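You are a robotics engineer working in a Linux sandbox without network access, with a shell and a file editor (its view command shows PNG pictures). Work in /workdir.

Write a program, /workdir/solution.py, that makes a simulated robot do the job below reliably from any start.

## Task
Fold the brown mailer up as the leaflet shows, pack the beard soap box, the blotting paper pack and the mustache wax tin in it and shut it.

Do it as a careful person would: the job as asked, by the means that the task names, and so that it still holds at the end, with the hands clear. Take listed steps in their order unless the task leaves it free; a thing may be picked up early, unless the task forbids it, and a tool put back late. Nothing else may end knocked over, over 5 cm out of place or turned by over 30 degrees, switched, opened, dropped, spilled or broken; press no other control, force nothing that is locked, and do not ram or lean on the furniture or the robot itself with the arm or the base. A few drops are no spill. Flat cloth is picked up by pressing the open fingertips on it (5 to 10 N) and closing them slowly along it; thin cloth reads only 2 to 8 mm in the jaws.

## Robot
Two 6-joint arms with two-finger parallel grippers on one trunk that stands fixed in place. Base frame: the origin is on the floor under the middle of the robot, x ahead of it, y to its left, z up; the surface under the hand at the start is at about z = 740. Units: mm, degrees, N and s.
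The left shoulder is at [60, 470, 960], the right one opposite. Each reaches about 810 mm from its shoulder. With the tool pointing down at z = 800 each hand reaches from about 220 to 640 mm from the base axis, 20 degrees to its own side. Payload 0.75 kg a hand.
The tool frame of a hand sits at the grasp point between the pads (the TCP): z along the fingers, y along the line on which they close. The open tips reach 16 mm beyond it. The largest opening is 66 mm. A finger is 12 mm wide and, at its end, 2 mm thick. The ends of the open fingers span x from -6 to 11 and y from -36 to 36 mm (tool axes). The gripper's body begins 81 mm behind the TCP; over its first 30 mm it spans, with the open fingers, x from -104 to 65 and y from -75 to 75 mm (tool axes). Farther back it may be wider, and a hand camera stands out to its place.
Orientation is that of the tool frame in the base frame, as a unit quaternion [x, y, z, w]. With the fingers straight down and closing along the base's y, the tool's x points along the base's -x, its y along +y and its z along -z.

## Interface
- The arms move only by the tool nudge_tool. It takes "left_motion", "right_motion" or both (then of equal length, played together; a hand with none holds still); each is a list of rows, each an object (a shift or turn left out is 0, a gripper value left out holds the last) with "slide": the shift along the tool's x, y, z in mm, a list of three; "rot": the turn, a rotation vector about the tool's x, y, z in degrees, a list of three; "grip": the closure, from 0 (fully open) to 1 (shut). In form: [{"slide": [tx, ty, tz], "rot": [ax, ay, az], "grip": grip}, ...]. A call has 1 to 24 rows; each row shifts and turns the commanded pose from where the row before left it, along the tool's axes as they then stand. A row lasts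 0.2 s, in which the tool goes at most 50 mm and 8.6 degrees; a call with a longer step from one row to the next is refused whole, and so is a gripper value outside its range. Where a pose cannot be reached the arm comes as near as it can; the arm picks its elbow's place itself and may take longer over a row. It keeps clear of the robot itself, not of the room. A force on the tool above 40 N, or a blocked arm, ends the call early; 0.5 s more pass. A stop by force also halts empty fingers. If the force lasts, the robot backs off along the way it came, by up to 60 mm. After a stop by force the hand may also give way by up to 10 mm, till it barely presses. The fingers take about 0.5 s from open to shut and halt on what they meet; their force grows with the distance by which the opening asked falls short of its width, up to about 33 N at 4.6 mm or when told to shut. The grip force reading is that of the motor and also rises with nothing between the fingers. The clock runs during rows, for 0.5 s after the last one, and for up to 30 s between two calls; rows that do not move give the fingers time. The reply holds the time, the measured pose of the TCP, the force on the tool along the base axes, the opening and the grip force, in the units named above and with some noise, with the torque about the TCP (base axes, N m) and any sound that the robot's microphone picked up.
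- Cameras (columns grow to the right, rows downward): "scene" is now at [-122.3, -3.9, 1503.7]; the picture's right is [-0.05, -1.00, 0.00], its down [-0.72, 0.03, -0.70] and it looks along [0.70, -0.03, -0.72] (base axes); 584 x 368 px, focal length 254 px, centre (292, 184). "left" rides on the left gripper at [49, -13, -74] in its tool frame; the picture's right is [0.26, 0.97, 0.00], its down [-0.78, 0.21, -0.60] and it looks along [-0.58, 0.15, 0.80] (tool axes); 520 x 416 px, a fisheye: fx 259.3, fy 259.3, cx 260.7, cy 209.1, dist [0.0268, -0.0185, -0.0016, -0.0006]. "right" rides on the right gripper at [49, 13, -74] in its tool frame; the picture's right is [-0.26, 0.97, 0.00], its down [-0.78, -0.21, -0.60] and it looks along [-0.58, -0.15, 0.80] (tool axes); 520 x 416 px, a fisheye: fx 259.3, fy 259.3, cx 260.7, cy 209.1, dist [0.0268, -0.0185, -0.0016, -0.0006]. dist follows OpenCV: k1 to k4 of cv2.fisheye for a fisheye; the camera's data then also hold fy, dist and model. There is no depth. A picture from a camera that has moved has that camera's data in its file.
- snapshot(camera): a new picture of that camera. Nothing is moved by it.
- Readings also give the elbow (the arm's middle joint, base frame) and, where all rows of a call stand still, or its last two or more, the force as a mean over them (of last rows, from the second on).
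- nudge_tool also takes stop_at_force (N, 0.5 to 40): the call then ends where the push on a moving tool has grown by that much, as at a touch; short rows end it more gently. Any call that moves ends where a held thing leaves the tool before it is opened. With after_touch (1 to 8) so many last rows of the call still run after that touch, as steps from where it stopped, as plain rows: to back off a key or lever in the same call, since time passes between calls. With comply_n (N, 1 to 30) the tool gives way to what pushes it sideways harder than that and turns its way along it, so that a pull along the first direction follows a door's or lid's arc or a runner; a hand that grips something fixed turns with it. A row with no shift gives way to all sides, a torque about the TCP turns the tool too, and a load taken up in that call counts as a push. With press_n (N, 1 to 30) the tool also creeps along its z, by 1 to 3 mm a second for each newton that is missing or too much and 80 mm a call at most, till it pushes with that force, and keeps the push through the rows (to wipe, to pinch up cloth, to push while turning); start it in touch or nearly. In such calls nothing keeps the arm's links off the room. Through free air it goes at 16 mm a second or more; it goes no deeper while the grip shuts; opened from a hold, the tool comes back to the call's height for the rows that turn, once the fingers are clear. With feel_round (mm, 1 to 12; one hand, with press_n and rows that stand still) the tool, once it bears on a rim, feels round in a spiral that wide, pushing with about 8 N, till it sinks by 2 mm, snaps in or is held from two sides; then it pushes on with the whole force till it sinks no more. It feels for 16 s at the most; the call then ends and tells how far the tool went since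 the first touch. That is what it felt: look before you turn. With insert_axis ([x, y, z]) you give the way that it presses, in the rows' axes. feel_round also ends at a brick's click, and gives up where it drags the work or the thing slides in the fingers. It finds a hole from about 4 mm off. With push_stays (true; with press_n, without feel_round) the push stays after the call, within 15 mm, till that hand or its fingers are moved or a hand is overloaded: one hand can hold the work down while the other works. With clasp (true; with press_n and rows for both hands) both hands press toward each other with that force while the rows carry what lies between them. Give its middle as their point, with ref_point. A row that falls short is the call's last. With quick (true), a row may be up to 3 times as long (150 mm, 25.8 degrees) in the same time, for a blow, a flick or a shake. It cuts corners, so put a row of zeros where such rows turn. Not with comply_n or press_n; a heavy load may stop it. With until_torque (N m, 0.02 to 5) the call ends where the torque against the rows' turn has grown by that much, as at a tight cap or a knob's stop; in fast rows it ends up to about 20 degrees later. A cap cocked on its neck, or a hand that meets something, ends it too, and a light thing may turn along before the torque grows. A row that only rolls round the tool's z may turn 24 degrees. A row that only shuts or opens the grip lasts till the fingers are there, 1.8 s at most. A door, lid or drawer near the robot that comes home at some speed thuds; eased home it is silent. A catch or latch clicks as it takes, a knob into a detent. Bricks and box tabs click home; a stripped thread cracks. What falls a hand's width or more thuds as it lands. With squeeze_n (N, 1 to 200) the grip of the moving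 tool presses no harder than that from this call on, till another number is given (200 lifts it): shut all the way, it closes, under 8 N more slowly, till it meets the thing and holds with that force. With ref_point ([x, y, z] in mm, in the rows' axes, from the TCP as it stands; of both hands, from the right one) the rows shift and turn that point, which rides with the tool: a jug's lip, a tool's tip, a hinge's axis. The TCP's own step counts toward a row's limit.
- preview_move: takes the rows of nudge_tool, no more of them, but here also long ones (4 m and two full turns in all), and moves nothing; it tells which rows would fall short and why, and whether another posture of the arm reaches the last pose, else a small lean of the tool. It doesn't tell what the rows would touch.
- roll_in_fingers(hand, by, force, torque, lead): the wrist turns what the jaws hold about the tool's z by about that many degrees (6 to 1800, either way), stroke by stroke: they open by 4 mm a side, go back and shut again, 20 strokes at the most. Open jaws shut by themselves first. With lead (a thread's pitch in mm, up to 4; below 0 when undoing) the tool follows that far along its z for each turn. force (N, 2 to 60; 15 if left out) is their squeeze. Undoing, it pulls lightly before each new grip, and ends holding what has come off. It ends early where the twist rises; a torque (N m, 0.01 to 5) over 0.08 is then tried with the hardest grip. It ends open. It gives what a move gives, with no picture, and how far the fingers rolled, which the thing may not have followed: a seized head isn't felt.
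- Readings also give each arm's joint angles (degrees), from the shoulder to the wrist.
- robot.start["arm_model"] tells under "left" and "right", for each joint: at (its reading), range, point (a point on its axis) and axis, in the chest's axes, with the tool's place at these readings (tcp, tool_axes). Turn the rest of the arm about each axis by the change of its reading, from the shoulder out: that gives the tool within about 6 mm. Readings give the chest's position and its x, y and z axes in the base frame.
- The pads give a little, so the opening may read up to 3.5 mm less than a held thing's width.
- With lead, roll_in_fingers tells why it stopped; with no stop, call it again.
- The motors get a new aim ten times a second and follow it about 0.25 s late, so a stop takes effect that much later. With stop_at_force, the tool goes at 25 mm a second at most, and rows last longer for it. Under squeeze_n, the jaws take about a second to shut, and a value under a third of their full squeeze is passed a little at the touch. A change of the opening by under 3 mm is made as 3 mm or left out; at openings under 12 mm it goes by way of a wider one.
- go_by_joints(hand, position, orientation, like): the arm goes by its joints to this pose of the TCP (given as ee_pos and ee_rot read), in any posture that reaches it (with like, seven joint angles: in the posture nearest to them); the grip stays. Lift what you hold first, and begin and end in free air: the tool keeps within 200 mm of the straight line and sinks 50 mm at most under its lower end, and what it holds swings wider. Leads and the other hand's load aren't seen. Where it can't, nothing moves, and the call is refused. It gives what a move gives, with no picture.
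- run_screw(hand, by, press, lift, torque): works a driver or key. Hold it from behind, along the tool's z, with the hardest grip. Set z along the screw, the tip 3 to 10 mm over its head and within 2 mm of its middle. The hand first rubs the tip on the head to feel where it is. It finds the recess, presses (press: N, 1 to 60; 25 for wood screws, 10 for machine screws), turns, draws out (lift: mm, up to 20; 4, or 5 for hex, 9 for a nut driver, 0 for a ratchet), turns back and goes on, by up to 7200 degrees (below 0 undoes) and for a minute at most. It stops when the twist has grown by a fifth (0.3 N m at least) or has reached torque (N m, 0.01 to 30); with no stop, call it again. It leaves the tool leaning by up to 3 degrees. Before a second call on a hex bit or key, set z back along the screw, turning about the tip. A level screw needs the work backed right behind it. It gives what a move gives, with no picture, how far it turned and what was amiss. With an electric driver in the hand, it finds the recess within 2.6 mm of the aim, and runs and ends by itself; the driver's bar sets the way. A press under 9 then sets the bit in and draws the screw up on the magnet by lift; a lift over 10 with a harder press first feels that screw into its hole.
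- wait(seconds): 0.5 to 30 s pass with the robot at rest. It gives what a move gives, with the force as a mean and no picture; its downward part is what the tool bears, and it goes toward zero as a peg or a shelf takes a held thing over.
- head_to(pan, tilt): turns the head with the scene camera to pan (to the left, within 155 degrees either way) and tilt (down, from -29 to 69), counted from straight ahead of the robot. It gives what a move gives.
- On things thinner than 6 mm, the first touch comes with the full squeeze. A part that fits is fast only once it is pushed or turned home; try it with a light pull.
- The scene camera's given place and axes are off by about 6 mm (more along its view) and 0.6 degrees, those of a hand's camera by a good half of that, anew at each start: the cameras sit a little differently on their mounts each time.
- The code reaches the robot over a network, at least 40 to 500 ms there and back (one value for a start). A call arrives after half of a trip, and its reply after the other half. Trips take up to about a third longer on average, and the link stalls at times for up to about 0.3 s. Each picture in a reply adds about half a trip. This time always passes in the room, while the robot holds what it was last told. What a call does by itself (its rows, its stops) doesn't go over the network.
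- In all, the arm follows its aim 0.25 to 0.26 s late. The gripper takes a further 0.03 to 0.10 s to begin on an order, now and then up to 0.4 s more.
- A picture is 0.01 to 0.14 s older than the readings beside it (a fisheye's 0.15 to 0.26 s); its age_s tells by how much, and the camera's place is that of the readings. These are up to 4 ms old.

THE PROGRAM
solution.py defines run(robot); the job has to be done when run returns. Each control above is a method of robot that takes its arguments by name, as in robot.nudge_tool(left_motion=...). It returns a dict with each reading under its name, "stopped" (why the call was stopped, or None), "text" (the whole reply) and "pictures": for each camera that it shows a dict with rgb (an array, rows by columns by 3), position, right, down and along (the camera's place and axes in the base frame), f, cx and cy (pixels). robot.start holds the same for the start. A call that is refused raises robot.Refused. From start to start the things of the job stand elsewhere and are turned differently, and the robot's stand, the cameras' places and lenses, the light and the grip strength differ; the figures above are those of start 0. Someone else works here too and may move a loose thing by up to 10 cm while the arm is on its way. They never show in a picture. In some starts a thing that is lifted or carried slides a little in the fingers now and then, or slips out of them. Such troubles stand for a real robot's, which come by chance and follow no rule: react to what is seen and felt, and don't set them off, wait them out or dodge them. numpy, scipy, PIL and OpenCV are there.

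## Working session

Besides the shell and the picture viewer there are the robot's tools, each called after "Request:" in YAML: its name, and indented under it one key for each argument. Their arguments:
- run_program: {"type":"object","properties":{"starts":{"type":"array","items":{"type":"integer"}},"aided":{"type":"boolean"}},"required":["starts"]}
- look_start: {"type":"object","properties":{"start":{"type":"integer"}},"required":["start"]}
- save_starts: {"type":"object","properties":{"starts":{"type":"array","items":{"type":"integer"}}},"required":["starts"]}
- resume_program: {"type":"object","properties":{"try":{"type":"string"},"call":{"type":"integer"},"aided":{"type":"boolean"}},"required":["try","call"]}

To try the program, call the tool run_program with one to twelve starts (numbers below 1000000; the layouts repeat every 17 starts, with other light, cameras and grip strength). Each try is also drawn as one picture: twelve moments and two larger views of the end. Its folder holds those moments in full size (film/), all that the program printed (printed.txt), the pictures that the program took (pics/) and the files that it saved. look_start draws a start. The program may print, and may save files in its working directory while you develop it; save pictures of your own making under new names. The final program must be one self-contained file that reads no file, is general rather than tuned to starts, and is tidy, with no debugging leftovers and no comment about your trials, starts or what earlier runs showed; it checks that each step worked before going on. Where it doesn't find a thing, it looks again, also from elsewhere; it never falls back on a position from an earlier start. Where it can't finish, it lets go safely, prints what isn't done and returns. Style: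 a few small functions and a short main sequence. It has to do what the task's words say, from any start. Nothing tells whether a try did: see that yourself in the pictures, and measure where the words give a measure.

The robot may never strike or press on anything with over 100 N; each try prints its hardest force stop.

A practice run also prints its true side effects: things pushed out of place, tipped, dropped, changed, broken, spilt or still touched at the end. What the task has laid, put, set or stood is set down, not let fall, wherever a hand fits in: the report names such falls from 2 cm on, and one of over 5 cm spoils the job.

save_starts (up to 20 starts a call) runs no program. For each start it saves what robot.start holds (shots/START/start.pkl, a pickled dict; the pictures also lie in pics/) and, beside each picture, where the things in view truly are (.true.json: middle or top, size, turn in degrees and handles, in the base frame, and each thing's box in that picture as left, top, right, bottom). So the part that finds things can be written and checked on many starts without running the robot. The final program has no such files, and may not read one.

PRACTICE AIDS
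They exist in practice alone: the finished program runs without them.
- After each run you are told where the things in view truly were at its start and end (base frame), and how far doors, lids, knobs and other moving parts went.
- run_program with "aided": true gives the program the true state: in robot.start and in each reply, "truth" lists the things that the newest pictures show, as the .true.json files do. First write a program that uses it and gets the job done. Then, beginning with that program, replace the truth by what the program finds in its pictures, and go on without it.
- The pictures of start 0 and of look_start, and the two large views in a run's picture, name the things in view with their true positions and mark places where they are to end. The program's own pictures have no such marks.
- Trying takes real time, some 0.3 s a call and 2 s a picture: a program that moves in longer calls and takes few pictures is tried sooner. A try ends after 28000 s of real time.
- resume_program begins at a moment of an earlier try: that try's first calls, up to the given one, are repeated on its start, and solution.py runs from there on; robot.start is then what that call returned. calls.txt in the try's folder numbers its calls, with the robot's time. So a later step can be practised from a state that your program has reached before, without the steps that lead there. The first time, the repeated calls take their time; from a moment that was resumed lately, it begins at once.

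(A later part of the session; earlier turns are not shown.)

```bash
cd /workdir; cat src/80_steps.py
```

```text
# ---------------------------------------------------------------- folding

# The mailer is folded at the bench. While its lid lies flat it needs more room ahead, and so lies nearer.
BENCH, NEAR = np.array([362, 10, 0]), np.array([278, 10, 0])


def drag(rig, place):
    """Slide the blank to a place with a fingertip on each side of it."""
    belief, hands, start = rig.belief, rig.hands.values(), rig.belief.box()
    points = (-10, 125), (35, 125), (40, 75), (88, 112), (175, 105)
    for hand in hands:
        ahead = [min(apply(box, (*p, 0) * hand.mirror)[0] for box in (start, box_at(place))) > 260 for p in points]
        hand.land(points[np.argmax(ahead)], hand.squared(180, 30, 90), 9)
    paths = {hand.name: [] for hand in hands}
    for stage in np.linspace(belief.place(), place, 6)[1:]:
        for hand in hands:
            tip = apply(hand.arm.way.tool, TIP)
            shift = apply(box_at(stage) @ inv(start), tip) - tip
            paths[hand.name].append(hand.arm.way.shifted(shift, force=hand.arm.way.force + 4 * unit(shift) - 2 * UP))
    belief.x[belief.PLACE] = place
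    rig.move(paths, step=6)
    rig.move({hand.name: [hand.arm.way.shifted(0 * UP), hand.arm.way.shifted(8 * UP)] for hand in hands}, step=3)


def push(hand, holder, ways, step=8.0):
    """Take a hand through waypoints while the holding hand sets itself against the push."""
    rest = holder.arm.way
    braced = [rest.shifted(0 * UP, force=rest.force[2] * UP - 0.55 * way.force * (1, 1, 0)) for way in ways]
    hand.rig.move({hand.name: ways, holder.name: braced}, step)
    watch(hand, holder)


def force_home(hand, holder, way, limit=22.0):
    """Bear down until the fingertip is as deep as the waypoint or presses with the limit, and let the crease set."""
    want, normal = apply(way.tool, TIP), unit(way.force)
    for _ in range(12):
        push(hand, holder, [way], step=4)
        short = (want - hand.arm.tip()) @ normal
        if short < 0.7 or hand.arm.force[2] > limit:
            break
        way = way.shifted(-min(short, 2.0) * UP, force=way.force)
    hand.rig.pause(6)
    watch(hand, holder)


def pry(hand, holder, panel, edge, inward, heading, shape, strokes, slack):
    """Lift a flat panel with one upright finger against its cut edge; shape(angle) gives the hinge angles.

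    The first stroke (angle, force) holds by friction alone and leaves the edge a little up; the second gets under it.
    A finger that gets ahead of its way by more than the slack has slipped."""
    rig, edge, inward = hand.rig, np.array([*edge, 0.0]), unit([*inward, 0])
    outward = np.degrees(np.arctan2(-inward[1], -inward[0]))
    finger = np.sign(wrap(heading - outward))

    def way(point, force=0.0):
        return hand.way(point, (heading, 6, outward), OPENING, finger, force * inward)

    def stage(angle, depth, force):
        point = hand.spot(panel, edge, shape(angle))
        return way(point + (level - min(depth, point[2] / 2)) * UP - (force == 0) * 6 * inward, force)

    def stroke(low, top, force, depth):
        for part in (0.1, 2, force):
            start = stage(low, depth, part)
            push(hand, holder, [start.shifted(0 * UP, force=start.force + hand.arm.way.force[2] * UP)], 2)
            if low == 0:
                rig.press(hand.name, 4)
        push(hand, holder, [stage(a, depth, force if a < 30 else 0.6 * force) for a in np.linspace(low, top, 9)[1:]], 5)
        ahead = np.linalg.norm(hand.arm.tip() - apply(hand.arm.way.tool, TIP))
        rig.pause(3)
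        return ahead

    def find_table(clearance):
        hand.go(way(edge - clearance * inward + 9 * UP))
        rig.feel(hand.name, way(edge - clearance * inward + 4 * UP), 2.0)
        return hand.tip(finger)[2] + 0.4

    hand.swing(way(edge - 5 * inward + 60 * UP))
    hand.go(way(edge - 5 * inward + 25 * UP))
    rig.belief.loosen(3, 1)
    rig.look(hand.name)
    (first, force), (second, _) = strokes
    level, height, low = find_table(5), hand.spot(panel, edge, hand.angles())[2], 0
    if height > 20:
        low = min(range(second - 4), key=lambda a: abs(hand.spot(panel, edge, shape(a))[2] - height))
        hand.go(stage(low, 10, 0))
    else:
        for more in (0, 3, 5):
            held = stroke(0, first, force + more, 0) < slack
            push(hand, holder, [stage(t * first, 0, 0) for t in (1, 0.6, 0.3)], 10)
            level = find_table(5 if held else 8)
            if held:
                break
            say('slip', more)
    if stroke(low, *strokes[1], 10) > 22:
        raise Unfinished("the edge slipped off the finger")


def lift_lid(hand, holder):
    """Pry the lid up by its wing, so that it stays half way up afterwards."""
    def turned(angle, force):
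        box = hand.rig.belief.box()
        return Way(box @ fold({"back": angle})["back"] @ inv(box) @ pried.tool, OPENING, force * pried.force)

    WATCH[:] = "back", "lid", "left wing"
    holder.hold((-10, -5), (30, 25, 78), 18)
    pry(hand, holder, "left wing", (212, 115), (-0.94, -0.34), 110,
        lambda a: {"back": a, "lid": min(8, 0.4 * a)}, ((22, 9), (48, 6)), 15)
    pried = hand.arm.way
    push(hand, holder, [turned(a, 0.7) for a in (8, 16, 24, 30)])
    hand.rig.pause(4)
    push(hand, holder, [turned(a, 0) for a in (22, 10, -2, -14)], 12)
    hand.leave((10, 45, 0), (10, 30, 60))


def fold_front(hand, holder):
    """Card springs back by a good third, so the wall is folded far over."""
    def way(angle, pushing=1):
        frame = fold({"front": angle})["front"]
        edge = hand.spot("front", (-119.4, np.interp(angle, (55, 100), (26, 42)), -1.4), {"front": angle})
        normal, down = (frame[:3, 2], frame[:3, 0]) if angle > 90 else (np.array([1, 0, 0]), -UP)
        stance = -90, np.interp(angle, (45, 100), (6, 20)), np.interp(angle, (45, 75), (180, 100))
        return hand.way(edge + 10 * down, stance, OPENING, 1, pushing * 4.5 * normal)

    WATCH[:] = "front", "back", "left front ear"
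    holder.hold((12, 3), (-90, 38, 65), 23, (0, 0, 110))
    if hand.angles()["front"] < 32:
        pry(hand, holder, "front", (-119.4, 26), (1, 0), -90, lambda a: {"front": a}, ((26, 9), (45, 9)), 10)
    else:
        start = way(30, 0).shifted(hand.along((-6, 0, 0)))
        hand.swing(start.shifted(70 * UP))
        hand.go(start)
        push(hand, holder, [way(a) for a in (35, 45)], 6)
    push(hand, holder, [way(a) for a in range(55, 146, 10)], 10)
    force_home(hand, holder, way(153))
    push(hand, holder, [way(a, 0) for a in range(140, 75, -15)], 12)
    hand.leave((-15, 10, 60))


def fold_back(hand, holder):
    """Swing the lid over with a level finger under the tuck flap, then slide down it and press on the back wall."""
    def way(angle, reach=245, pushing=1):
        angles = {"back": angle, "lid": pushing * np.interp(reach, (120, 245), (0, 7))}
        lean = min(np.interp(angle, (25, 50), (74, 80)), np.interp(reach, (170, 245), (40, 80)))
        toward = np.interp(angle, (25, 50), (14, 0)) + np.interp(reach, (105, 245), (70, 90))
        point = reach, np.interp(reach, (105, 245), (30, 60)), np.interp(reach, (170, 245), (-3.5, -10))
        force = pushing * 200 / (reach - FLOOR_U) * fold(angles)["lid"][:3, 2]
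        stance = np.interp(angle, (40, 130), (95, 160)), lean, toward
        return hand.way(hand.spot("lid", point, angles), stance, force=force)

    WATCH[:] = "back", "lid", "front", "left back ear"
    holder.hold((-10, 147), (180, 38, 90), 20, (0, 30, 60))
    start = hand.angles()["back"] - 3
    hand.swing(way(start, pushing=0).shifted(hand.along((0, 100, 10))))
    hand.go(way(start, pushing=0))
    push(hand, holder, [way(a) for a in np.linspace(start, 130, 10)[1:]], 10)
    push(hand, holder, [way(130, reach) for reach in (220, 195, 170, 140, 105)], 6)
    force_home(hand, holder, way(151, 105))
    push(hand, holder, [way(131, r, 0.3) for r in (105, 145, 195)] + [way(a, pushing=0) for a in range(125, 75, -12)], 10)
    hand.leave((0, 100, 0))


def fold_flap(hand, holder, way, behind, top):
    """Push a flap from behind round its upright crease, wait for the crease to set and let it come back."""
    start = way(-10, 0).shifted(hand.along(behind))
    hand.swing(start.shifted(hand.along((0, 85, 65))))
    hand.go(start)
    push(hand, holder, [way(a) for a in np.linspace(-10, top, 11)], 10)
    hand.rig.pause(5)
    push(hand, holder, [way(a, 0) for a in range(135, 74, -15)], 12)
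    hand.shift((0, 90, 65))


def flap_stance(angle, wall):
    stances = {"front": ((200, 55, 90), (200, 55, 77)), "back": ((-20, 55, 90), (0, 55, 103))}[wall]
    return [np.interp(angle, (60, 140), pair) for pair in zip(*stances)]


def fold_ear(hand, holder, wall):
    """The ear is pushed low down, where the push hardly bends its wall."""
    ear, end = f"left {wall} ear", np.sign(PANELS[wall][1][0])

    def way(angle, pushing=1):
        angles = {wall: 87, ear: angle}
        point = hand.spot(ear, (75 * end, 131, -3 - 3 * abs(np.cos(np.radians(angle)))), angles)
        return hand.way(point, flap_stance(angle, wall), force=pushing * 1.8 * fold(angles)[ear][:3, 2])

    WATCH[:] = f"{hand.name} {wall} ear", wall
    fold_flap(hand, holder, way, (36 * end, -10, 0), 150)


def fold_ears(hand, holder):
    holder.clamp()
    for wall in "back", "front":
        if hand.angles()[f"left {wall} ear"] < 70:
            fold_ear(hand, holder, wall)
    hand.leave((0, 5, 20))


# The side walls are worked on at this u, clear of the lid.
SIDE_U = -8


def rolling(hand, outer, curl, reach, pushing=1):
    """A fingertip on the inner wall, so far from its crease; the other finger comes up to the outer wall."""
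    top = np.interp(curl, (25, 50, 135), (4, 16, 98))
    angles = {"left outer": outer, "left top": top, "left inner": curl - top}
    point = hand.spot("left inner", (SIDE_U, 163.1 + reach, -2), angles)
    lean, gap = np.interp(curl, (135, 155), (10, 0)), np.interp(curl, (135, 155), (OPENING, 50))
    force = np.interp(curl, (20, 35), (0.4, 1)) * 150 / (reach + 5) * fold(angles)["left inner"][:3, 2]
    force[1] = min(force[1], np.interp(curl, (60, 100), (0, -1.5)))
    return hand.way(point, (0, lean, 90), gap, 1, pushing * force)


def raise_side(hand, holder):
    def prying(angle):
        outer, curl = np.interp(angle, (0, 28, 70), (0, 5, 35)), np.interp(angle, (0, 28, 70), (0, 28, 42))
        return {"left outer": outer, "left top": 0.3 * curl, "left inner": 0.7 * curl}

    def raising(outer):
        edge = hand.spot("left inner", (SIDE_U, 225.3, -1.4), {"left outer": outer, "left top": 10, "left inner": 28})
        return hand.way(edge - 12 * UP, (0, 6, 90), np.interp(outer, (40, 80), (OPENING, 25)), -1, (0, -2, 0))

    WATCH[:] = [f"{hand.name} {n}" for n in ("outer", "top", "inner", "front ear", "back ear")] + ["front", "back"]
    holder.clamp(20)
    pry(hand, holder, "left inner", (SIDE_U, 225.3), (0, -1), 0, prying, ((22, 9), (70, 9)), 20)
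    push(hand, holder, [raising(a) for a in (45, 58, 70, 80, 90)])
    hand.rig.pause(3)
    push(hand, holder, [hand.arm.way.shifted(hand.along(v)) for v in ((0, 20, 10), (0, 90, 30), (0, 150, 30))], 15)
    hand.leave((0, 0, 30))


def square_back(hand, holder):
    """Push the back wall nearly upright by the lid's wing.

    Leaning more, its ears stand too high for the side walls; leaning less, the wings are in their way."""
    lid = hand.angles()["lid"]
    ways = [hand.way(hand.spot("lid", (182, 122, -6), {"back": a, "lid": lid}), (180, 55, 85)) for a in (65, 74, 81, 85.5)]
    hand.swing(ways[0].shifted(hand.along((0, 70, 50))))
    for way in ways:
        hand.go(way, step=6)
        hand.rig.settle(hand.name, 1.2)
        watch(hand, holder)
    hand.go(ways[0])
    hand.shift((0, 70, 50))


def roll_side(hand, holder):
    """Roll the inner wall over the ears, pushing close to the creases first so that the wall's top bends too."""
    def on_outer(angle, pushing=1):
        angles = {"left outer": angle}
        force = pushing * 2.5 * fold(angles)["left outer"][:3, 2] * (1, 1, 0)
        return hand.way(hand.spot("left outer", (SIDE_U, 152, -2), angles), (0, 10, 90), OPENING, 1, force)

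    ways = [rolling(hand, 90, c, np.interp(c, (110, 156), (17, 58))) for c in (45, 60, 80, 100, 115, 130, 140, 148, 156)]
    if hand.angles()["left top"] + hand.angles()["left inner"] < 60:
        start = rolling(hand, 45, 15, 50, 0)
        ways = [rolling(hand, a, 22, 50) for a in (50, 70, 90)] + [rolling(hand, 90, 25, 17)] + ways
    else:
        start = on_outer(45, 0)
        ways = [on_outer(a) for a in (50, 70, 90)] + [on_outer(90).shifted(11 * UP, force=ways[3].force)] + ways[3:]
    hand.swing(start.shifted(hand.along((0, 40, 50))))
    hand.go(start.shifted(hand.along((0, 30, 0))), start.shifted(hand.along((0, 15, 0))))
    hand.rig.settle(hand.name, 2.0)
    for way in ways:
        push(hand, holder, [way])


def latch_side(hand, holder):
    """Squeeze the rolled wall together and draw the inner wall down until both its tabs have clicked."""
    rig, clicks = hand.rig, hand.rig.clicks
    for height in (10, 30, 20, 35):
        if height > 10:
            hand.go(hand.way(np.array([SIDE_U, 89, height]), (0, 0, 90), 24))
        rig.grip(hand.name, 0)
        watch(hand, holder)
        top = hand.tip()[2]
        for force in range(8, 40, 4):
            hand.go(hand.arm.way.shifted(0 * UP, force=-force * UP))
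            if hand.tip()[2] < top - 3 or hand.arm.force[2] > 29:
                break
        watch(hand, holder)
        hand.shift((0, 0, 0))
        rig.grip(hand.name, 24)
        watch(hand, holder)
        if rig.clicks >= clicks + 2:
            break
    hand.leave((0, 0, 100))


def fold_side(hand, holder):
    WATCH[:] = [f"{hand.name} {n}" for n in ("outer", "top", "inner", "front ear", "back ear")] + ["front", "back"]
    holder.clamp(20)
    square_back(hand, holder)
    mark(hand.rig, 'squared ' + hand.name, '')
    roll_side(hand, holder)
    mark(hand.rig, 'rolled ' + hand.name, '')
    latch_side(hand, holder)


def seat_side(hand):
    """Bear on the top of a side wall until its tabs are home."""
    WATCH[:] = [f"{hand.name} {n}" for n in ("outer", "top", "inner", "front ear", "back ear")] + ["front", "back"]
    rig, way = hand.rig, hand.way(np.array([-28, 86, 72]), (-90, 3, 90), 14)
    hand.swing(way.shifted(50 * UP))
    hand.go(way.shifted(4 * UP))
    rig.settle(hand.name)
    rig.feel(hand.name, way, 3.0)
    for force in (12, 20, 30):
        rig.press(hand.name, force)
        watch(hand, hand)
    rig.pause(3)
    hand.leave((0, 0, 10), (0, 0, 50))


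# ---------------------------------------------------------------- shutting

def fold_tuck(hand, holder):
    """Take the tuck flap by its corner and turn it about its crease. Left a little open, it holds the lid shut."""
    rig = hand.rig
    holder.hold_ridge()
    box, angles = rig.belief.box(), rig.belief.angles()
    upright = {"back": angles["back"], "lid": angles["lid"]}
    grasp = hand.way(hand.spot("tuck", (252, 52, 0), upright), (-90, 60, 90), 30)

    def way(angle, gap, out=0.0):
        moved = box @ fold({"back": 90, "tuck": angle})["tuck"] @ inv(box @ fold(upright)["tuck"])
        return Way(moved @ grasp.tool @ pose(None, (0, 0, -out)), gap)

    WATCH[:] = "back", "lid", "tuck"
    hand.swing(way(angles["tuck"], 30, 60))
    hand.go(way(angles["tuck"], 30))
    rig.settle(hand.name, 1.5)
    rig.grip(hand.name, 4)
    push(hand, holder, [way(a, 4) for a in np.linspace(angles["tuck"], 120, 9)[1:]], 10)
    rig.pause(5)
    push(hand, holder, [way(a, 4) for a in (100, 85, 70)], 10)
    rig.grip(hand.name, 30)
    hand.leave((0, 55, 30))


def fold_wing(hand, holder):
    def way(angle, pushing=1):
        angles = {"back": 89, "lid": pushing * np.interp(angle, (0, 30, 90, 150), (0, 7, 0, -4)), "left wing": angle}
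        point = hand.spot("left wing", (168, 125, -3 - 3 * abs(np.cos(np.radians(angle)))), angles)
        return hand.way(point, flap_stance(angle, "back"), force=pushing * 3 * fold(angles)["left wing"][:3, 2])

    WATCH[:] = "back", "lid", "tuck", hand.name + " wing"
    holder.clamp(20, 20, 10)
    fold_flap(hand, holder, way, (15, 0, 0), 152)
    hand.leave((0, 5, 10))


def shut_lid(hand, holder):
    """One fingertip on the tuck flap and one on the lid bring the lid down with the flap inside the front wall."""
    def both(lid, tuck, on_lid, on_tuck, forward, down):
        angles = {"back": 89.5, "lid": lid, "tuck": tuck}
        rear = hand.spot("lid", (229 - on_lid, 30, -1.4), angles)
        front = hand.spot("tuck", (229 + on_tuck, 30, -1.4), angles)
        u, _, z = rear - front
        tilt = np.degrees(np.arctan2(z, u))
        stance = -90, np.hypot(tilt, 22), np.degrees(np.arctan2(22, -tilt))
        return hand.way((rear + front) / 2, stance, np.hypot(u, z), force=(forward, 0, -down))

    def one(panel, reach, lid, tuck, down):
        point = hand.spot(panel, (reach, 30, -1.4), {"back": 89.5, "lid": lid, "tuck": tuck})
        return hand.way(point, (-90, 22, 90), OPENING, 1 if panel == "tuck" else -1, (0, 0, -down))

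    WATCH[:] = "back", "lid", "tuck", "left wing", "right wing", "front"
    holder.hold_ridge()
    ways = [one("tuck", 271, 0, tuck, down) for tuck, down in ((55, 0), (80, 2), (100, 3))]
    ways += [both(*stage) for stage in ((3, 116, 20, 42, 0, 3), (15, 116, 27, 41, -2, 4), (30, 116, 35, 39, -1, 5),
                                        (45, 116, 43, 37, 0, 6), (55, 116, 48, 35, 1, 6), (63, 116, 52, 31, 2, 6),
                                        (72, 110, 54, 24, 2, 6))]
    ways += [one("lid", 175, lid, 90, down) for lid, down in ((76, 5), (83, 6), (90, 8), (91, 14))]
    hand.swing(ways[0].shifted(30 * UP))
    for way in ways:
        push(hand, holder, [way], 6)
    hand.rig.pause(5)
    hand.leave((0, 0, 10), (0, 0, 60))
```

```bash
cd /workdir; cat src/85_pack.py src/55_things.py src/52_survey.py
```

```text
# ---------------------------------------------------------------- picking and placing

SLOT = {SOAP: 49, TIN: -49, PAPER: 0}
GRASP_HEIGHT, TILT = 5.0, 15.0
HAND_BOXES = np.array([[(-14, -46, -15), (16, 46, 17)], [(-29, -62, -72), (31, 62, -15)], [(-116, -78, -230), (71, 78, -68)]])


def look_for(rig, camera, name):
    picture = rig.picture(camera)
    thing = find_thing(picture, rig.belief.camera(camera, picture), name)
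    report(rig, camera, name, thing)
    return thing


def locate(rig, name):
    """Look for a thing from the head, then from each hand over several parts of the table."""
    thing = look_for(rig, "scene", name)
    for x, y in ((380, 400), (480, 260), (340, 200)):
        for hand, s in SIDE.items():
            if thing is None:
                rig.swing(hand, at(attitude(180), (x, y * s, 1000), OPENING))
                thing = look_for(rig, hand, name) or look_for(rig, "scene", name)
                rig.swing(hand, post(hand))
    if thing is None:
        raise Unfinished(f"the {name} is nowhere to be seen")
    return thing


def bearing(hand, point):
    x, y = (point - shoulder(hand))[:2]
    return np.degrees(np.arctan2(y, x))


def grasp_way(thing, heading, tilt, gap=OPENING):
    return at(attitude(heading, tilt, heading + 180), thing.place + GRASP_HEIGHT * UP, gap)


def choose_grasp(rig, thing, tilts):
    """The hand, heading and tilt that reach a thing across its width with the most room."""
    poses = fold(rig.belief.angles())
    card = np.concatenate([apply(rig.belief.box() @ poses[n], EDGE_POINT[EDGE_PANEL == k]) for k, n in enumerate(NAMES)])
    ledge = [(175, y, 825) for y in range(-600, 600, 10)]
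    obstacles = np.concatenate([card[card[:, 2] > TABLE + 6], ledge])
    headings = range(0, 360, 15) if thing.name == TIN else (thing.heading, thing.heading + 180)
    options = []
    for hand in SIDE:
        for heading in headings:
            for tilt in tilts:
                ways = [grasp_way(thing, heading, tilt).shifted(z * UP) for z in (0, 35, 70, 120)]
                inside = [apply(inv(way.tool), obstacles)[:, None] for way in ways]
                if all(room(hand, way.tool) > 0 for way in ways[:3]) and not any(
                        np.all((p > HAND_BOXES[:, 0]) & (p < HAND_BOXES[:, 1]), 2).any() for p in inside):
                    twist = (SIDE[hand] * (heading - bearing(hand, thing.place))) % 360
                    score = min(room(hand, ways[0].tool), 8) - abs(tilt - TILT) - abs(twist - 70) / 20 + SIDE[hand] * thing.place[1] / 10
                    options.append((score, hand, heading, tilt))
    return max(options)[1:] if options else None


def pick(rig, thing, hand, heading, tilt):
    """Hover, look again and take hold. Returns the thing as it lay and the heading of the hand, or None."""
    arm = rig.arms[hand]
    rig.hands[hand].swing(grasp_way(thing, heading, tilt).shifted(150 * UP))
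    for height in (70, 35):
        rig.go(hand, grasp_way(thing, heading, tilt).shifted(height * UP), step=25)
        seen = look_for(rig, hand, thing.name)
        turned = 0 if seen is None or thing.name == TIN else (seen.heading - heading + 90) % 180 - 90
        if seen is None or np.linalg.norm(seen.place - thing.place) > 30 or abs(turned) > 20:
            raise Unfinished(f"the {thing.name} is not where it was")
        thing, heading = seen, heading + turned
    way = grasp_way(thing, heading, tilt)
    rig.go(hand, way.shifted(8 * UP), step=10)
    rig.settle(hand, 1.5)
    rig.go(hand, way, step=5)
    rig.grip(hand, 0)
    rig.carrying = True
    rig.go(hand, arm.way.shifted(30 * UP), step=10)
    check_hold(arm, thing)
    return thing, heading


def check_hold(arm, thing):
    if abs(arm.gap - thing.size[1] + 1) > 6:
        raise Unfinished(f"the {thing.name} is not in the fingers")


def carry(rig, hand, start, end, point, tilt):
    """Move a held thing level to a point, and there turn the hand to a heading the way that the wrist can go."""
    origin = apply(rig.arms[hand].way.tool, TIP)
    first, last = (start - bearing(hand, origin)) % 360, (end - bearing(hand, point)) % 360
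    stages = [(place, first) for place in np.linspace(origin, point, 4)[1:]]
    stages += [(point, twist) for twist in np.linspace(first, last, 2 + int(abs(last - first) / 20))[1:]]
    headings = [bearing(hand, place) + twist for place, twist in stages]
    rig.go(hand, *[at(attitude(h, tilt, h + 180), place) for h, (place, _) in zip(headings, stages)])


def set_down(rig, hand, way, thing):
    """Lower a held thing until it stands, and let go."""
    arm = rig.arms[hand]
    rig.go(hand, way.shifted(12 * UP), step=10)
    rig.settle(hand, 1.5)
    check_hold(arm, thing)
    rig.feel(hand, way.shifted(8 * UP), 3.0, reach=20, step=1.2)
    say('down', thing.name, arm.tip() - apply(way.tool, TIP), arm.gap, arm.force)
    rig.go(hand, arm.way.shifted(1 * UP))
    rig.carrying = False
    rig.grip(hand, thing.size[1] + 6)
    rig.go(hand, arm.way.shifted(-25 * arm.way.tool[:3, 2]), step=6)


def put_in(rig, hand, thing, heading):
    """Carry a held thing over the side wall and set it in its place, the hand leaning away from the wall."""
    hand, slot = rig.hands[hand], SLOT[thing.name] * SIDE[hand]
    lean = 16 * np.sign(slot)
    stance = 0, np.hypot(TILT, lean), np.degrees(np.arctan2(-lean, -TILT))
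    level, gate = GRASP_HEIGHT + CARD / 2, apply(rig.belief.box(), (-40, 310 * hand.side, 35))
    carry(rig, hand.name, heading, rig.belief.place()[2], gate, TILT)
    over = [hand.way(np.array([-6, v, z]), (0, TILT, 180)) for v, z in ((175, 35), (150, 85), (slot - 1.5 * lean, 85))]
    hand.go(*over, step=20)
    check_hold(hand.arm, thing)
    rig.look(hand.name)
    hand.go(hand.way(np.array([0, slot - lean, 60]), stance))
    set_down(rig, hand.name, hand.way(np.array([2, slot, level]), stance), thing)
    hand.go(hand.way(np.array([-6, slot - 1.5 * lean, 90]), stance, hand.arm.way.gap))
    hand.leave((-15, 60, 80))


def out_of_the_way(rig, place):
    """Whether a thing there is clear of the hands' work and of the blank on its way to the bench."""
    stages = np.linspace(rig.belief.place(), NEAR, 6)
    swept = np.concatenate([apply(box_at(stage), EDGE_POINT) for stage in stages])
    return abs(place[1]) > 335 and np.linalg.norm((swept - place)[:, :2], axis=1).min() > 50


def park(rig, thing, others):
    """Set a thing down beside the work, turned so that it is easy to take again."""
    grasp = choose_grasp(rig, thing, (15, 5, 25, 35, 45, -15, -25, -35, -45))
    if grasp is None:
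        raise Unfinished(f"no hand gets at the {thing.name}")
    hand, heading, tilt = grasp
    thing, heading = pick(rig, thing, hand, heading, tilt)
    places = [np.array([x, y * SIDE[hand], TABLE]) for x in range(300, 541, 20) for y in range(365, 486, 30)]
    place = min(places, key=lambda p: np.linalg.norm(p - thing.place) + 1000 * (not out_of_the_way(rig, p))
                + 10 * sum(max(0, 100 - np.linalg.norm(p - other.place)) for other in others))
    twist = (SIDE[hand] * (heading - bearing(hand, thing.place))) % 360
    end = bearing(hand, place) + SIDE[hand] * np.clip(twist, 50, 310)
    carry(rig, hand, heading, end, place + 35 * UP, tilt)
    set_down(rig, hand, at(attitude(end, tilt, end + 180), place + GRASP_HEIGHT * UP), thing)
    rig.hands[hand].leave((0, 0, 110))


def in_the_way(rig):
    things = [locate(rig, name) for name in SIZE]
    return [t for t in things if not out_of_the_way(rig, t.place)], things


def clear_bench(rig):
    near, things = in_the_way(rig)
    for thing in near:
        park(rig, thing, [t for t in things if t is not thing])
        things = [locate(rig, name) if name == thing.name else t for name, t in zip(SIZE, things)]


def pack(rig, name, waiting):
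    """Put a thing in the mailer. One that lies badly for that is first set down where it lies better."""
    thing = locate(rig, name)
    grasp = choose_grasp(rig, thing, [TILT])
    if grasp is None:
        park(rig, thing, [locate(rig, other) for other in waiting])
    else:
        put_in(rig, grasp[0], *pick(rig, thing, *grasp))


def packed(rig, name):
    """Whether the hands' last pictures show the thing on the mailer's floor."""
    belief, places = rig.belief, []
    for hand in SIDE:
        picture = rig.pictures[hand]
        seen = [place for place, _, _ in patches(picture, belief.camera(hand, picture), name, TABLE + CARD)]
        places += [apply(inv(belief.box()), place) for place in seen]
    say('packed', name[:5], *places)
    return any(abs(u) < 35 and abs(v) < 66 for u, v, _ in places)


# ---------------------------------------------------------------- the things to pack

SOAP, PAPER, TIN = "beard soap box", "blotting paper pack", "mustache wax tin"
SIZE = {SOAP: (66, 42, 20), PAPER: (62, 38, 18), TIN: (41, 41, 19)}
HUE = {SOAP: -130, PAPER: 22, TIN: 124}
COMPASS = np.array([rz(a)[:2, 0] for a in range(0, 360, 15)])


class Sighting:
    """A thing as it lies: the middle of its foot, the heading of its length, and its length, width and height."""

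    def __init__(self, name, size, place, heading):
        self.name, self.size, self.place, self.heading = name, size, np.array(place, float), heading

    def corners(self):
        round_ = self.size[0] == self.size[1]
        foot = COMPASS if round_ else np.array([(1, 1), (1, 0), (1, -1), (-1, -1), (-1, 0), (-1, 1)])
        points = [(*(p * self.size[:2] / 2), z) for p in foot for z in (0, self.size[2])]
        return apply(pose(rz(self.heading), self.place), points)


def patches(picture, camera, name, level):
    """The patches of a thing's colour that could be it: where each lies, its pixels, and mm to a pixel there."""
    mask = picture.coloured(HUE[name], 0.04 if picture.white > 250 else 0.09)
    mask = cv2.morphologyEx(mask.astype(np.uint8), cv2.MORPH_CLOSE, np.ones((3, 3)))
    for contour in cv2.findContours(mask, cv2.RETR_EXTERNAL, cv2.CHAIN_APPROX_NONE)[0]:
        pixels = contour[:, 0].astype(float)
        ray = camera[:3, :3] @ picture.rays(pixels.mean(0))
        distance = (level + 10 - camera[2, 3]) / min(ray[2], -1e-3)
        place, scale = camera[:3, 3] + distance * ray - 10 * UP, distance / picture.focal[0]
        if 250 < cv2.contourArea(contour) * scale ** 2 < 8000 and 130 < place[0] < 800 and abs(place[1]) < 620:
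            yield place, pixels, scale


def find_thing(picture, camera, name, level=TABLE):
    """The thing's outline fitted to the patch of its colour; None unless all of it shows."""
    length, width, height = SIZE[name]
    lies = [(length, width, height)] + [(length, height, width), (width, height, length)] * (name != TIN)
    best, lowest = None, np.inf
    for place, pixels, scale in patches(picture, camera, name, level):
        extent = (pixels @ COMPASS.T).max(0) + 0.4

        def misfit(x, size):
            corners = Sighting(name, size, (x[0], x[1], level), x[2]).corners()
            return (picture.project(apply(inv(camera), corners)) @ COMPASS.T).max(0) - extent

        for size in lies:
            headings = sorted(range(0, 180, 15), key=lambda a: np.std(misfit([*place[:2], a], size)))
            fit = least_squares(misfit, [*place[:2], headings[0]], args=(size,), x_scale=(1, 1, 3), max_nfev=12)
            miss = np.sqrt(np.mean(fit.fun ** 2)) * scale / (1.2 + scale) * (1 if size == lies[0] else 2)
            if miss < min(lowest, 1.3):
                best, lowest = Sighting(name, size, (*fit.x[:2], level), fit.x[2]), miss
                best.miss = miss
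    return best


class Glimpse:
    """A picture as a grid of rays, to compare with guesses at the mailer's place and folds."""

    def __init__(self, picture, camera, step):
        rows, cols = np.mgrid[step:picture.dark.shape[0]:step, step:picture.dark.shape[1]:step].reshape(2, -1)
        card = picture.coloured(-55, 0.2)[rows, cols]
        self.origin, rays = camera[:3, 3], picture.rays(np.c_[cols, rows]) @ camera[:3, :3].T
        near = np.linalg.norm(np.cross(rays, (350, 0, TABLE) - self.origin), axis=1) < 400
        keep = near & (card | ~picture.dark[rows, cols])
        self.rays, self.card, self.shade = rays[keep], card[keep], np.log(picture.light[rows, cols])[keep]
        self.known = {}

    def misfit(self, poses):
        """Low where the panels cover what is brown, nothing else, and each is of one shade."""
        keys = [(k, panel.tobytes()) for k, panel in enumerate(poses)]
        self.known = {key: self.known[key] if key in self.known else depths(key[0], panel, self.origin, self.rays)
                      for key, panel in zip(keys, poses)}
        label = nearest(list(self.known.values()))
        covered = self.card & (label < 255)
        panel, shade = label[covered], self.shade[covered]
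        mean = np.bincount(panel, shade) / np.maximum(np.bincount(panel), 1)
        return np.sum(label < 255) - 2 * covered.sum() + 0.8 * np.minimum(((shade - mean[panel]) / 0.3) ** 2, 1).sum()


def search(glimpses, place, before, goal):
    """The place and hinge angles that suit the pictures best. Only the hinges of the goal may have changed."""
    def misfit(guess):
        place, angles = guess
        poses = [box_at(place) @ panel for panel in fold(angles).values()]
        if min(apply(panel, corners)[:, 2].min() for panel, corners in zip(poses, CORNERS)) < TABLE - 4:
            return np.inf
        surprise = sum(min(abs(angles[name] - goal[name]), 20) for name in goal)
        return sum(glimpse.misfit(poses) for glimpse in glimpses) + 0.5 * surprise

    def slide(place, angles, scale):
        steps = np.vstack([np.zeros(3), np.diag((1, 1, 0.4)), -np.diag((1, 1, 0.4))]) * scale
        for _ in range(8):
            last, (place, angles) = place, min(((place + step, angles) for step in steps), key=misfit)
            if np.all(place == last):
                break
        return place, angles

    def bend(place, angles, reach, step):
        for name in goal:
            tried = angles[name] + np.arange(-reach, reach + 1, step)
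            tried = tried[(tried > min(before[name], goal[name]) - 30) & (tried < max(goal[name], 90) + 3)]
            place, angles = min(((place, {**angles, name: a}) for a in (angles[name], *tried)), key=misfit)
        return place, angles

    def refine(place, angles):
        for scale in (32, 16, 8, 4):
            place, angles = slide(place, angles, scale)
        place, angles = bend(place, angles, 132, 12)
        for scale in (8, 4, 2):
            place, angles = bend(*slide(place, angles, scale), scale, scale)
        return place, angles

    starts = [(place, {**before, **goal})]
    if goal:
        starts.append(min((bend(place, angles, 132, 12) for angles in (before, {**before, **goal})), key=misfit))
    return min((refine(*start) for start in starts), key=misfit)


def interpret(belief, pictures, goal):
    """Bring the belief up to date with some pictures, after a step that should have led to these hinge angles."""
    glimpses = [Glimpse(p, belief.camera(name, p), 2 if name == "scene" else 5) for name, p in pictures.items()]
    place, angles = search(glimpses, belief.place(), belief.angles(), goal)
    belief.reset(belief.PLACE, place, (4, 4, 2))
    for name, angle in angles.items():
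        belief.reset(belief.HINGE[name], angle, 2 if name in goal or abs(angle) > 5 else 0.05)
    return [belief.update(name, p, (4, 3, 2) if name == "scene" else (7, 4, 3)) for name, p in pictures.items()]


def survey(rig, goal=None):
    """Look at the mailer from the head and from each hand that is free. A poor fit puts every fold in doubt."""
    cameras = ["scene"] + [name for name, hand in rig.hands.items() if not hand.busy]
    rig.pictures = {name: rig.picture(name) for name in cameras}
    shares = interpret(rig.belief, rig.pictures, goal or {})
    if np.mean(shares) < GOOD_FIT:
        folds = {name: angle for name, angle in rig.belief.angles().items() if abs(angle) > 5}
        shares = interpret(rig.belief, rig.pictures, {**folds, **(goal or {})})
    return shares
```

```bash
cd /workdir; cat dev/rec.py dev/full.py dev/build.py; cat dev/tr.py dev/calls.py dev/ss dev/seg; ls runs | tail -5; ls runs/$(ls runs | tail -1)
```

```text
import pickle as _pk, traceback as _tb
np.set_printoptions(precision=1,suppress=True,linewidth=170)
class Rec:
    def __init__(s,robot):
        s._r=robot; s.start=robot.start; s.Refused=robot.Refused; s.log=[]; s.n=0; s.truth={}; s._add('start',{},robot.start)
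    def _add(s,m,kw,r):
        d={k:v for k,v in r.items() if k not in('pictures',)}
        d['pictures']={}
        for c,p in r.get('pictures',{}).items():
            d['pictures'][c]={k:v for k,v in p.items() if k!='rgb'}
            d['pictures'][c]['png']=cv2.imencode('.png',p['rgb'])[1].tobytes()
        s.log.append((m,kw,d)); s.last=r
        for t in r.get('truth') or []: TRUTH[t['name']]=t
    def note(s,tag,**kw): s.log.append(('note',dict(tag=tag,call=s.n,**kw),{}))
    def __getattr__(s,m):
        f=getattr(s._r,m)
        def g(**kw):
            r=f(**kw); s.n+=1; s._add(m,kw,r)
            for l in r.get('text','').split('\n'):
                if 'click' in l or 'thud' in l or 'sound' in l or 'crack' in l: say('SOUND',l[:120])
            return r
        return g
REC=[None]
def note(tag,**kw): REC[0].note(tag,**kw)
_upd=Belief.update
def _update(s,name,picture,*a,**k):
    x0,c0=s.x.copy(),s.cov.copy(); r=_upd(s,name,picture,*a,**k); note('fit',name=name,x0=x0,cov0=c0,x=s.x.copy(),share=r,args=a,edges=s.edges); return r
Belief.update=_update
_mv=Rig.move
def _move(s,paths,*a,**k):
    try: _mv(s,paths,*a,**k)
    finally:
        for h in paths:
            A=s.arms[h]; note('moved',h=h,want=A.way.tool,tool=A.tool(),q=A.q.copy(),qd=s.belief.joints(h,A.way.tool),qc=inverse(h,A.command),heading=A.heading.copy(),trim=A.trim.copy(),force=A.way.force,ft=s.reply[h+'_ft_force'],box=s.belief.box())
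Rig.move=_move
def say(*a): note('say',text=' '.join(str(x) for x in a))
def short(n): return n[13:].replace('lid wing','wing').replace('wall top','top').replace(' wall','').replace(' flap','')
def truth(rig,cam='scene',tag=''):
    R=REC[0]; T=[]
    for c in cam.split():
        t=rig.robot.snapshot(camera=c).get('truth') or []; T+=t.get('things',t) if isinstance(t,dict) else t
    d={short(t['name']):t['now'] for t in T if 'now' in t}; b=[(*t['centre'],wrap(t['yaw']+90),t['tilt']) for t in T if t['name']=='brown mailer'][:1]
    bel=rig.belief.angles(); sh=lambda k:k.replace('left ','L').replace('right ','R').replace(' ear','E')
    note('state',label=tag,angles={**bel,**d},box=pose(rz(b[0][3]),np.add(b[0][:3],(0,0,.4))) if b else rig.belief.box(),**{h:(a.tool(),a.gap) for h,a in rig.arms.items()})
    say('T',tag,' '.join(f'{sh(k)} {d[k]:.0f}'+(f'({bel[k]:.0f})' if abs(bel[k]-d[k])>2.5 and SHOW_BELIEF else '') for k in HINGES if k in d and (abs(d[k])>1.5 or SHOW_BELIEF and abs(bel[k])>3)),'| box',*[f'{v:.0f}' for v in (b[0] if b else ())],'bel',rig.belief.x[Belief.BOX][[0,1,5]],'F',*[np.round(a.force).astype(int) for a in rig.arms.values()]); return d
SHOW_BELIEF=False
def where(rig,h,finger=0,tag=''):
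    A=rig.arms[h]; B=inv(rig.belief.box())
    say(tag,h,'tip',apply(B,A.tip(finger)),'want',apply(B@A.way.tool,TIP+(0,finger*A.way.gap/2,0)),'gap',A.gap,'F',rig.reply[h+'_ft_force'],[l for l in rig.reply['text'].split('\n') if 'sound' in l or 'hear' in l])
def checkpoint(rig,name):
    import base64
    st=dict(x=rig.belief.x,cov=rig.belief.cov,arms={h:{k:(v.__dict__ if k=='way' else v) for k,v in a.__dict__.items() if k!='belief'} for h,a in rig.arms.items()},extra={k:v for k,v in rig.__dict__.items() if k not in('robot','belief','arms','reply','seen')})
    note('checkpoint',name=name,state=_pk.dumps(st))
def restore(rig):
    st=_pk.loads(STATE); rig.belief.x,rig.belief.cov=st['x'],st['cov']; rig.__dict__.update(st['extra']); rig.reply=rig.robot.start
    for h,d in st['arms'].items():
        w=d.pop('way'); rig.arms[h].__dict__.update(d); rig.arms[h].way=Way(w['tool'],w['gap'],w['force'])
def run(robot):
    REC[0]=r=Rec(robot)
    try: main(r)
    except Exception as e: say('ERR',[f'{f.name}:{f.lineno}' for f in _tb.extract_tb(e.__traceback__)][1:],repr(e)[:200])
    finally: _pk.dump(r.log,open('log.pkl','wb'))
def now(rig,*names):
    t=rig.robot.last.get('truth') or []; d={short(x['name']):x['now'] for x in t if 'now' in x}; return [d.get(n) for n in names]
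def watch(hand,holder):
    w=hand.arm.way; B=inv(hand.rig.belief.box()); want=apply(B@w.tool,TIP)*hand.mirror
    say(*['-' if a is None else f'{a:.0f}' for a in now(hand.rig,*WATCH)],'| want',want.round().astype(int),'off',hand.tip()-want,'gap',round(hand.arm.gap),'F',(hand.arm.force*hand.mirror).round().astype(int),holder.arm.force.round().astype(int))
def true_things(rig): return {t['name']:t for t in (rig.robot.last.get('truth') or []) if t['name'] in SIZE}
def report(rig,camera,name,thing):
    t=true_things(rig).get(name)
    if thing is None: say('see',camera,name[:5],None)
    elif t and VERBOSE: say('see',camera,name[:5],'err',thing.place[:2]-t['centre'][:2],round((thing.heading-t['yaw']+90)%180-90)*(name!=TIN),'miss',round(thing.miss,1),'!'*(thing.size!=SIZE[name]))
def things(rig):
    b=[t for t in rig.robot.last.get('truth') or [] if t['name']=='brown mailer']; B=inv(pose(rz(b[0]['yaw']+90),b[0]['centre']) if b else rig.belief.box())
    say('things',*[f"{n[:5]} {apply(B,t['centre']).round()} yaw {(t['yaw']+np.degrees(np.arctan2(B[1,0],B[0,0]))+90)%180-90:.0f} tilt {t['tilt']}" for n,t in true_things(rig).items()])
VERBOSE=True

# ---- context 7
WATCH=[]
def print(*a): say('PRINT',*a)
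_skipping=[None]
def skip(rig,aim):
    if _skipping[0] is None: _skipping[0]=RESUME is not None
    if _skipping[0]:
        if aim==RESUME: _skipping[0]=False
        return True
    if aim==globals().get('STOP'): raise KeyError('stop')
    return False
TRUTH={}
def mark(rig,label,cam='scene'):
    if cam: rig.robot.snapshot(camera=cam)
    for t in rig.robot.last.get('truth') or []: TRUTH[t['name']]=t
    d={short(n):t['now'] for n,t in TRUTH.items() if 'now' in t}; b=TRUTH.get('brown mailer'); bel=rig.belief.angles()
    box=pose(rz(b['yaw']+90),np.add(b['centre'],(0,0,.4))) if b else rig.belief.box()
    note('state',label=label,angles={**bel,**d},belief=bel,place=rig.belief.place(),box=box,clicks=rig.clicks,things={n:TRUTH[n] for n in SIZE if n in TRUTH},**{h:(a.tool(),a.gap) for h,a in rig.arms.items()})
    say('T',label); checkpoint(rig,label)
def checkpoint(rig,name):
    st=dict(x=rig.belief.x,cov=rig.belief.cov,arms={h:{k:(v.__dict__ if k=='way' else v) for k,v in a.__dict__.items() if k!='belief'} for h,a in rig.arms.items()},
      hands={h:dict(busy=a.busy,way_out=a.way_out) for h,a in rig.hands.items()},extra={k:v for k,v in rig.__dict__.items() if k not in('robot','belief','arms','reply','seen','hands','pictures')})
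    note('checkpoint',name=name,state=_pk.dumps(st))
_restore=restore
def restore(rig):
    _restore(rig)
    for h,d in _pk.loads(STATE).get('hands',{}).items(): rig.hands[h].__dict__.update(d)
_survey=survey
def survey(rig,goal=None):
    B=rig.belief; x,cov,prior=B.x.copy(),B.cov.copy(),B.angles(); n0=len(rig.robot.log)
    shares=_survey(rig,goal); names=list(rig.pictures); fresh={}
    for m,kw,r in rig.robot.log[n0:]:
        for t in r.get('truth') or []: fresh[t['name']]=t
    TRUTH.update(fresh); b=fresh.get('brown mailer'); true=np.array([*b['centre'][:2],wrap(b['yaw']+90)]) if b else None
    d={short(n):t['now'] for n,t in TRUTH.items() if 'now' in t}
    if b and not hasattr(rig,'bias'): rig.bias=B.place()-true
    note('survey',angles=d,prior=prior,true=true,things={n:TRUTH[n] for n in SIZE if n in TRUTH},x=x,cov=cov,names=names,goal=goal or {},post=B.angles(),shares=shares,err=B.place()-true-rig.bias if b else None)
    say('shares',*np.round(shares,2),'err',B.place()-true-rig.bias if b else '',*[f'{k} {d[k]:.0f}({B.angles()[k]:.0f})' for k in d if abs(d[k]-B.angles()[k])>5])
    return shares
def main(robot):
    rig=Rig(robot)
    if STATE: restore(rig)
    job(rig)
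VERBOSE=False
"""build.py exp.py [run start checkpoint]: make solution.py for an experiment; prints what resume_program needs"""
import sys,glob,pickle
s=''.join(open(f).read() for f in sorted(glob.glob('/workdir/src/[0-8]*.py')))
s+=open('/workdir/dev/rec.py').read()+'\n'+open(sys.argv[1]).read()
if len(sys.argv)>2:
    d=glob.glob(f'/workdir/runs/{int(sys.argv[2]):03d}_start{sys.argv[3]}')[0]
    L=pickle.load(open(d+'/log.pkl','rb')); c=[kw for m,kw,r in L if m=='note' and kw['tag']=='checkpoint' and kw['name']==sys.argv[4]][int(sys.argv[5]) if len(sys.argv)>5 else -1]
    total=sum(m not in('note','start') for m,_,_ in L); lines=open(d+'/calls.txt').read().strip().split('\n'); last=int(lines[-1].split()[0])
    s+=f'\nSTATE={c["state"]!r}\nRESUME={sys.argv[4]!r}\n'; print('resume',d,'call',c['call']+last-total)
else: s+='\nSTATE=None\nRESUME=None\n'
compile(s,'solution.py','exec'); open('/workdir/solution.py','w').write(s)
"""tr.py run start 'from label' 'to label' hinges...: true hinge angles at each call where they change"""
import sys,pickle,glob,numpy as np
L=pickle.load(open(glob.glob(f'/workdir/runs/{int(sys.argv[1]):03d}_start{sys.argv[2]}')[0]+'/log.pkl','rb'))
short=lambda n:n[13:].replace('lid wing','wing').replace('wall top','top').replace(' wall','').replace(' flap','')
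H=sys.argv[5].split(','); on=False; n=-1; cur={}; last=None; out=[]
for m,kw,r in L:
    if m=='note':
        if kw['tag']=='state':
            if on: out.append('|'+kw['label'][:12]+'|')
            if on and kw['label'].startswith(sys.argv[4]): break
            if kw['label'].startswith(sys.argv[3]): on=True
        continue
    n+=1
    for t in r.get('truth') or []:
        if 'now' in t: cur[short(t['name'])]=t['now']
        if t['name']=='brown mailer': cur.update(x=t['centre'][0],y=t['centre'][1],yaw=t['yaw']+90,tilt=t['tilt'])
    v=np.array([cur.get(h,0) for h in H])
    if on and (last is None or np.abs(v-last).max()>float(sys.argv[6] if len(sys.argv)>6 else 2.5)): last=v; out.append(f'{n}:'+'/'.join(f'{a:.0f}' for a in v))
print(sys.argv[2],' '.join(out))
"""calls.py run start 'text of a say' before after: the calls round a say"""
import os,sys,pickle,glob,numpy as np
np.set_printoptions(precision=1,suppress=True,linewidth=170)
L=pickle.load(open(glob.glob(f'/workdir/runs/{int(sys.argv[1]):03d}_start{sys.argv[2]}')[0]+'/log.pkl','rb'))
i=[k for k,(m,kw,r) in enumerate(L) if m=='note' and kw['tag']=='say' and sys.argv[3] in kw['text']][int(sys.argv[6]) if len(sys.argv)>6 else 0]
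idx=[k for k,(m,kw,r) in enumerate(L) if m!='note']; j=np.searchsorted(idx,i)
for n in range(j-int(sys.argv[4]),j+int(sys.argv[5])):
    m,kw,r=L[idx[n]]; hs=[h for h in('left','right') if h+'_motion' in kw]
    print(n,m[:5],*[f"{h[0]}{len(kw[h+'_motion'])}" for h in hs],*([f"| {np.array(r[h+'_ee_pos'])} F{np.array(r[h+'_ft_force']).round().astype(int)} g{r[h+'_finger_gap']:.0f}" for h in('left','right')] if 'left_ee_pos' in r else []),(r.get('stopped') or '')[:30],r.get('heard',''),*[f"box {t['centre']} {t['yaw']+90} t{t['tilt']}" for t in r.get('truth') or [] if t['name']=='brown mailer'],*[f"{t['name'][13:]} {t['now']}" for t in r.get('truth') or [] if t['name'][13:] in os.environ.get('W','').split(',')])
#!/bin/bash
python3 /workdir/dev/show.py "$@" | sed 's/np.float64//g'
#!/bin/bash
# seg RUN START 'from label' 'to label'
/workdir/dev/ss $1 $2 | awk -v a="T $3" -v b="T $4" 'index($0,a){f=1} f{print} index($0,b){if(f&&n++>=0&&!index($0,a))exit}' | cut -c1-170
051_start41
051_start42
051_start43
051_start44
051_start46
calls.txt
film
film.png
log.pkl
pics
printed.txt
solution.py
```

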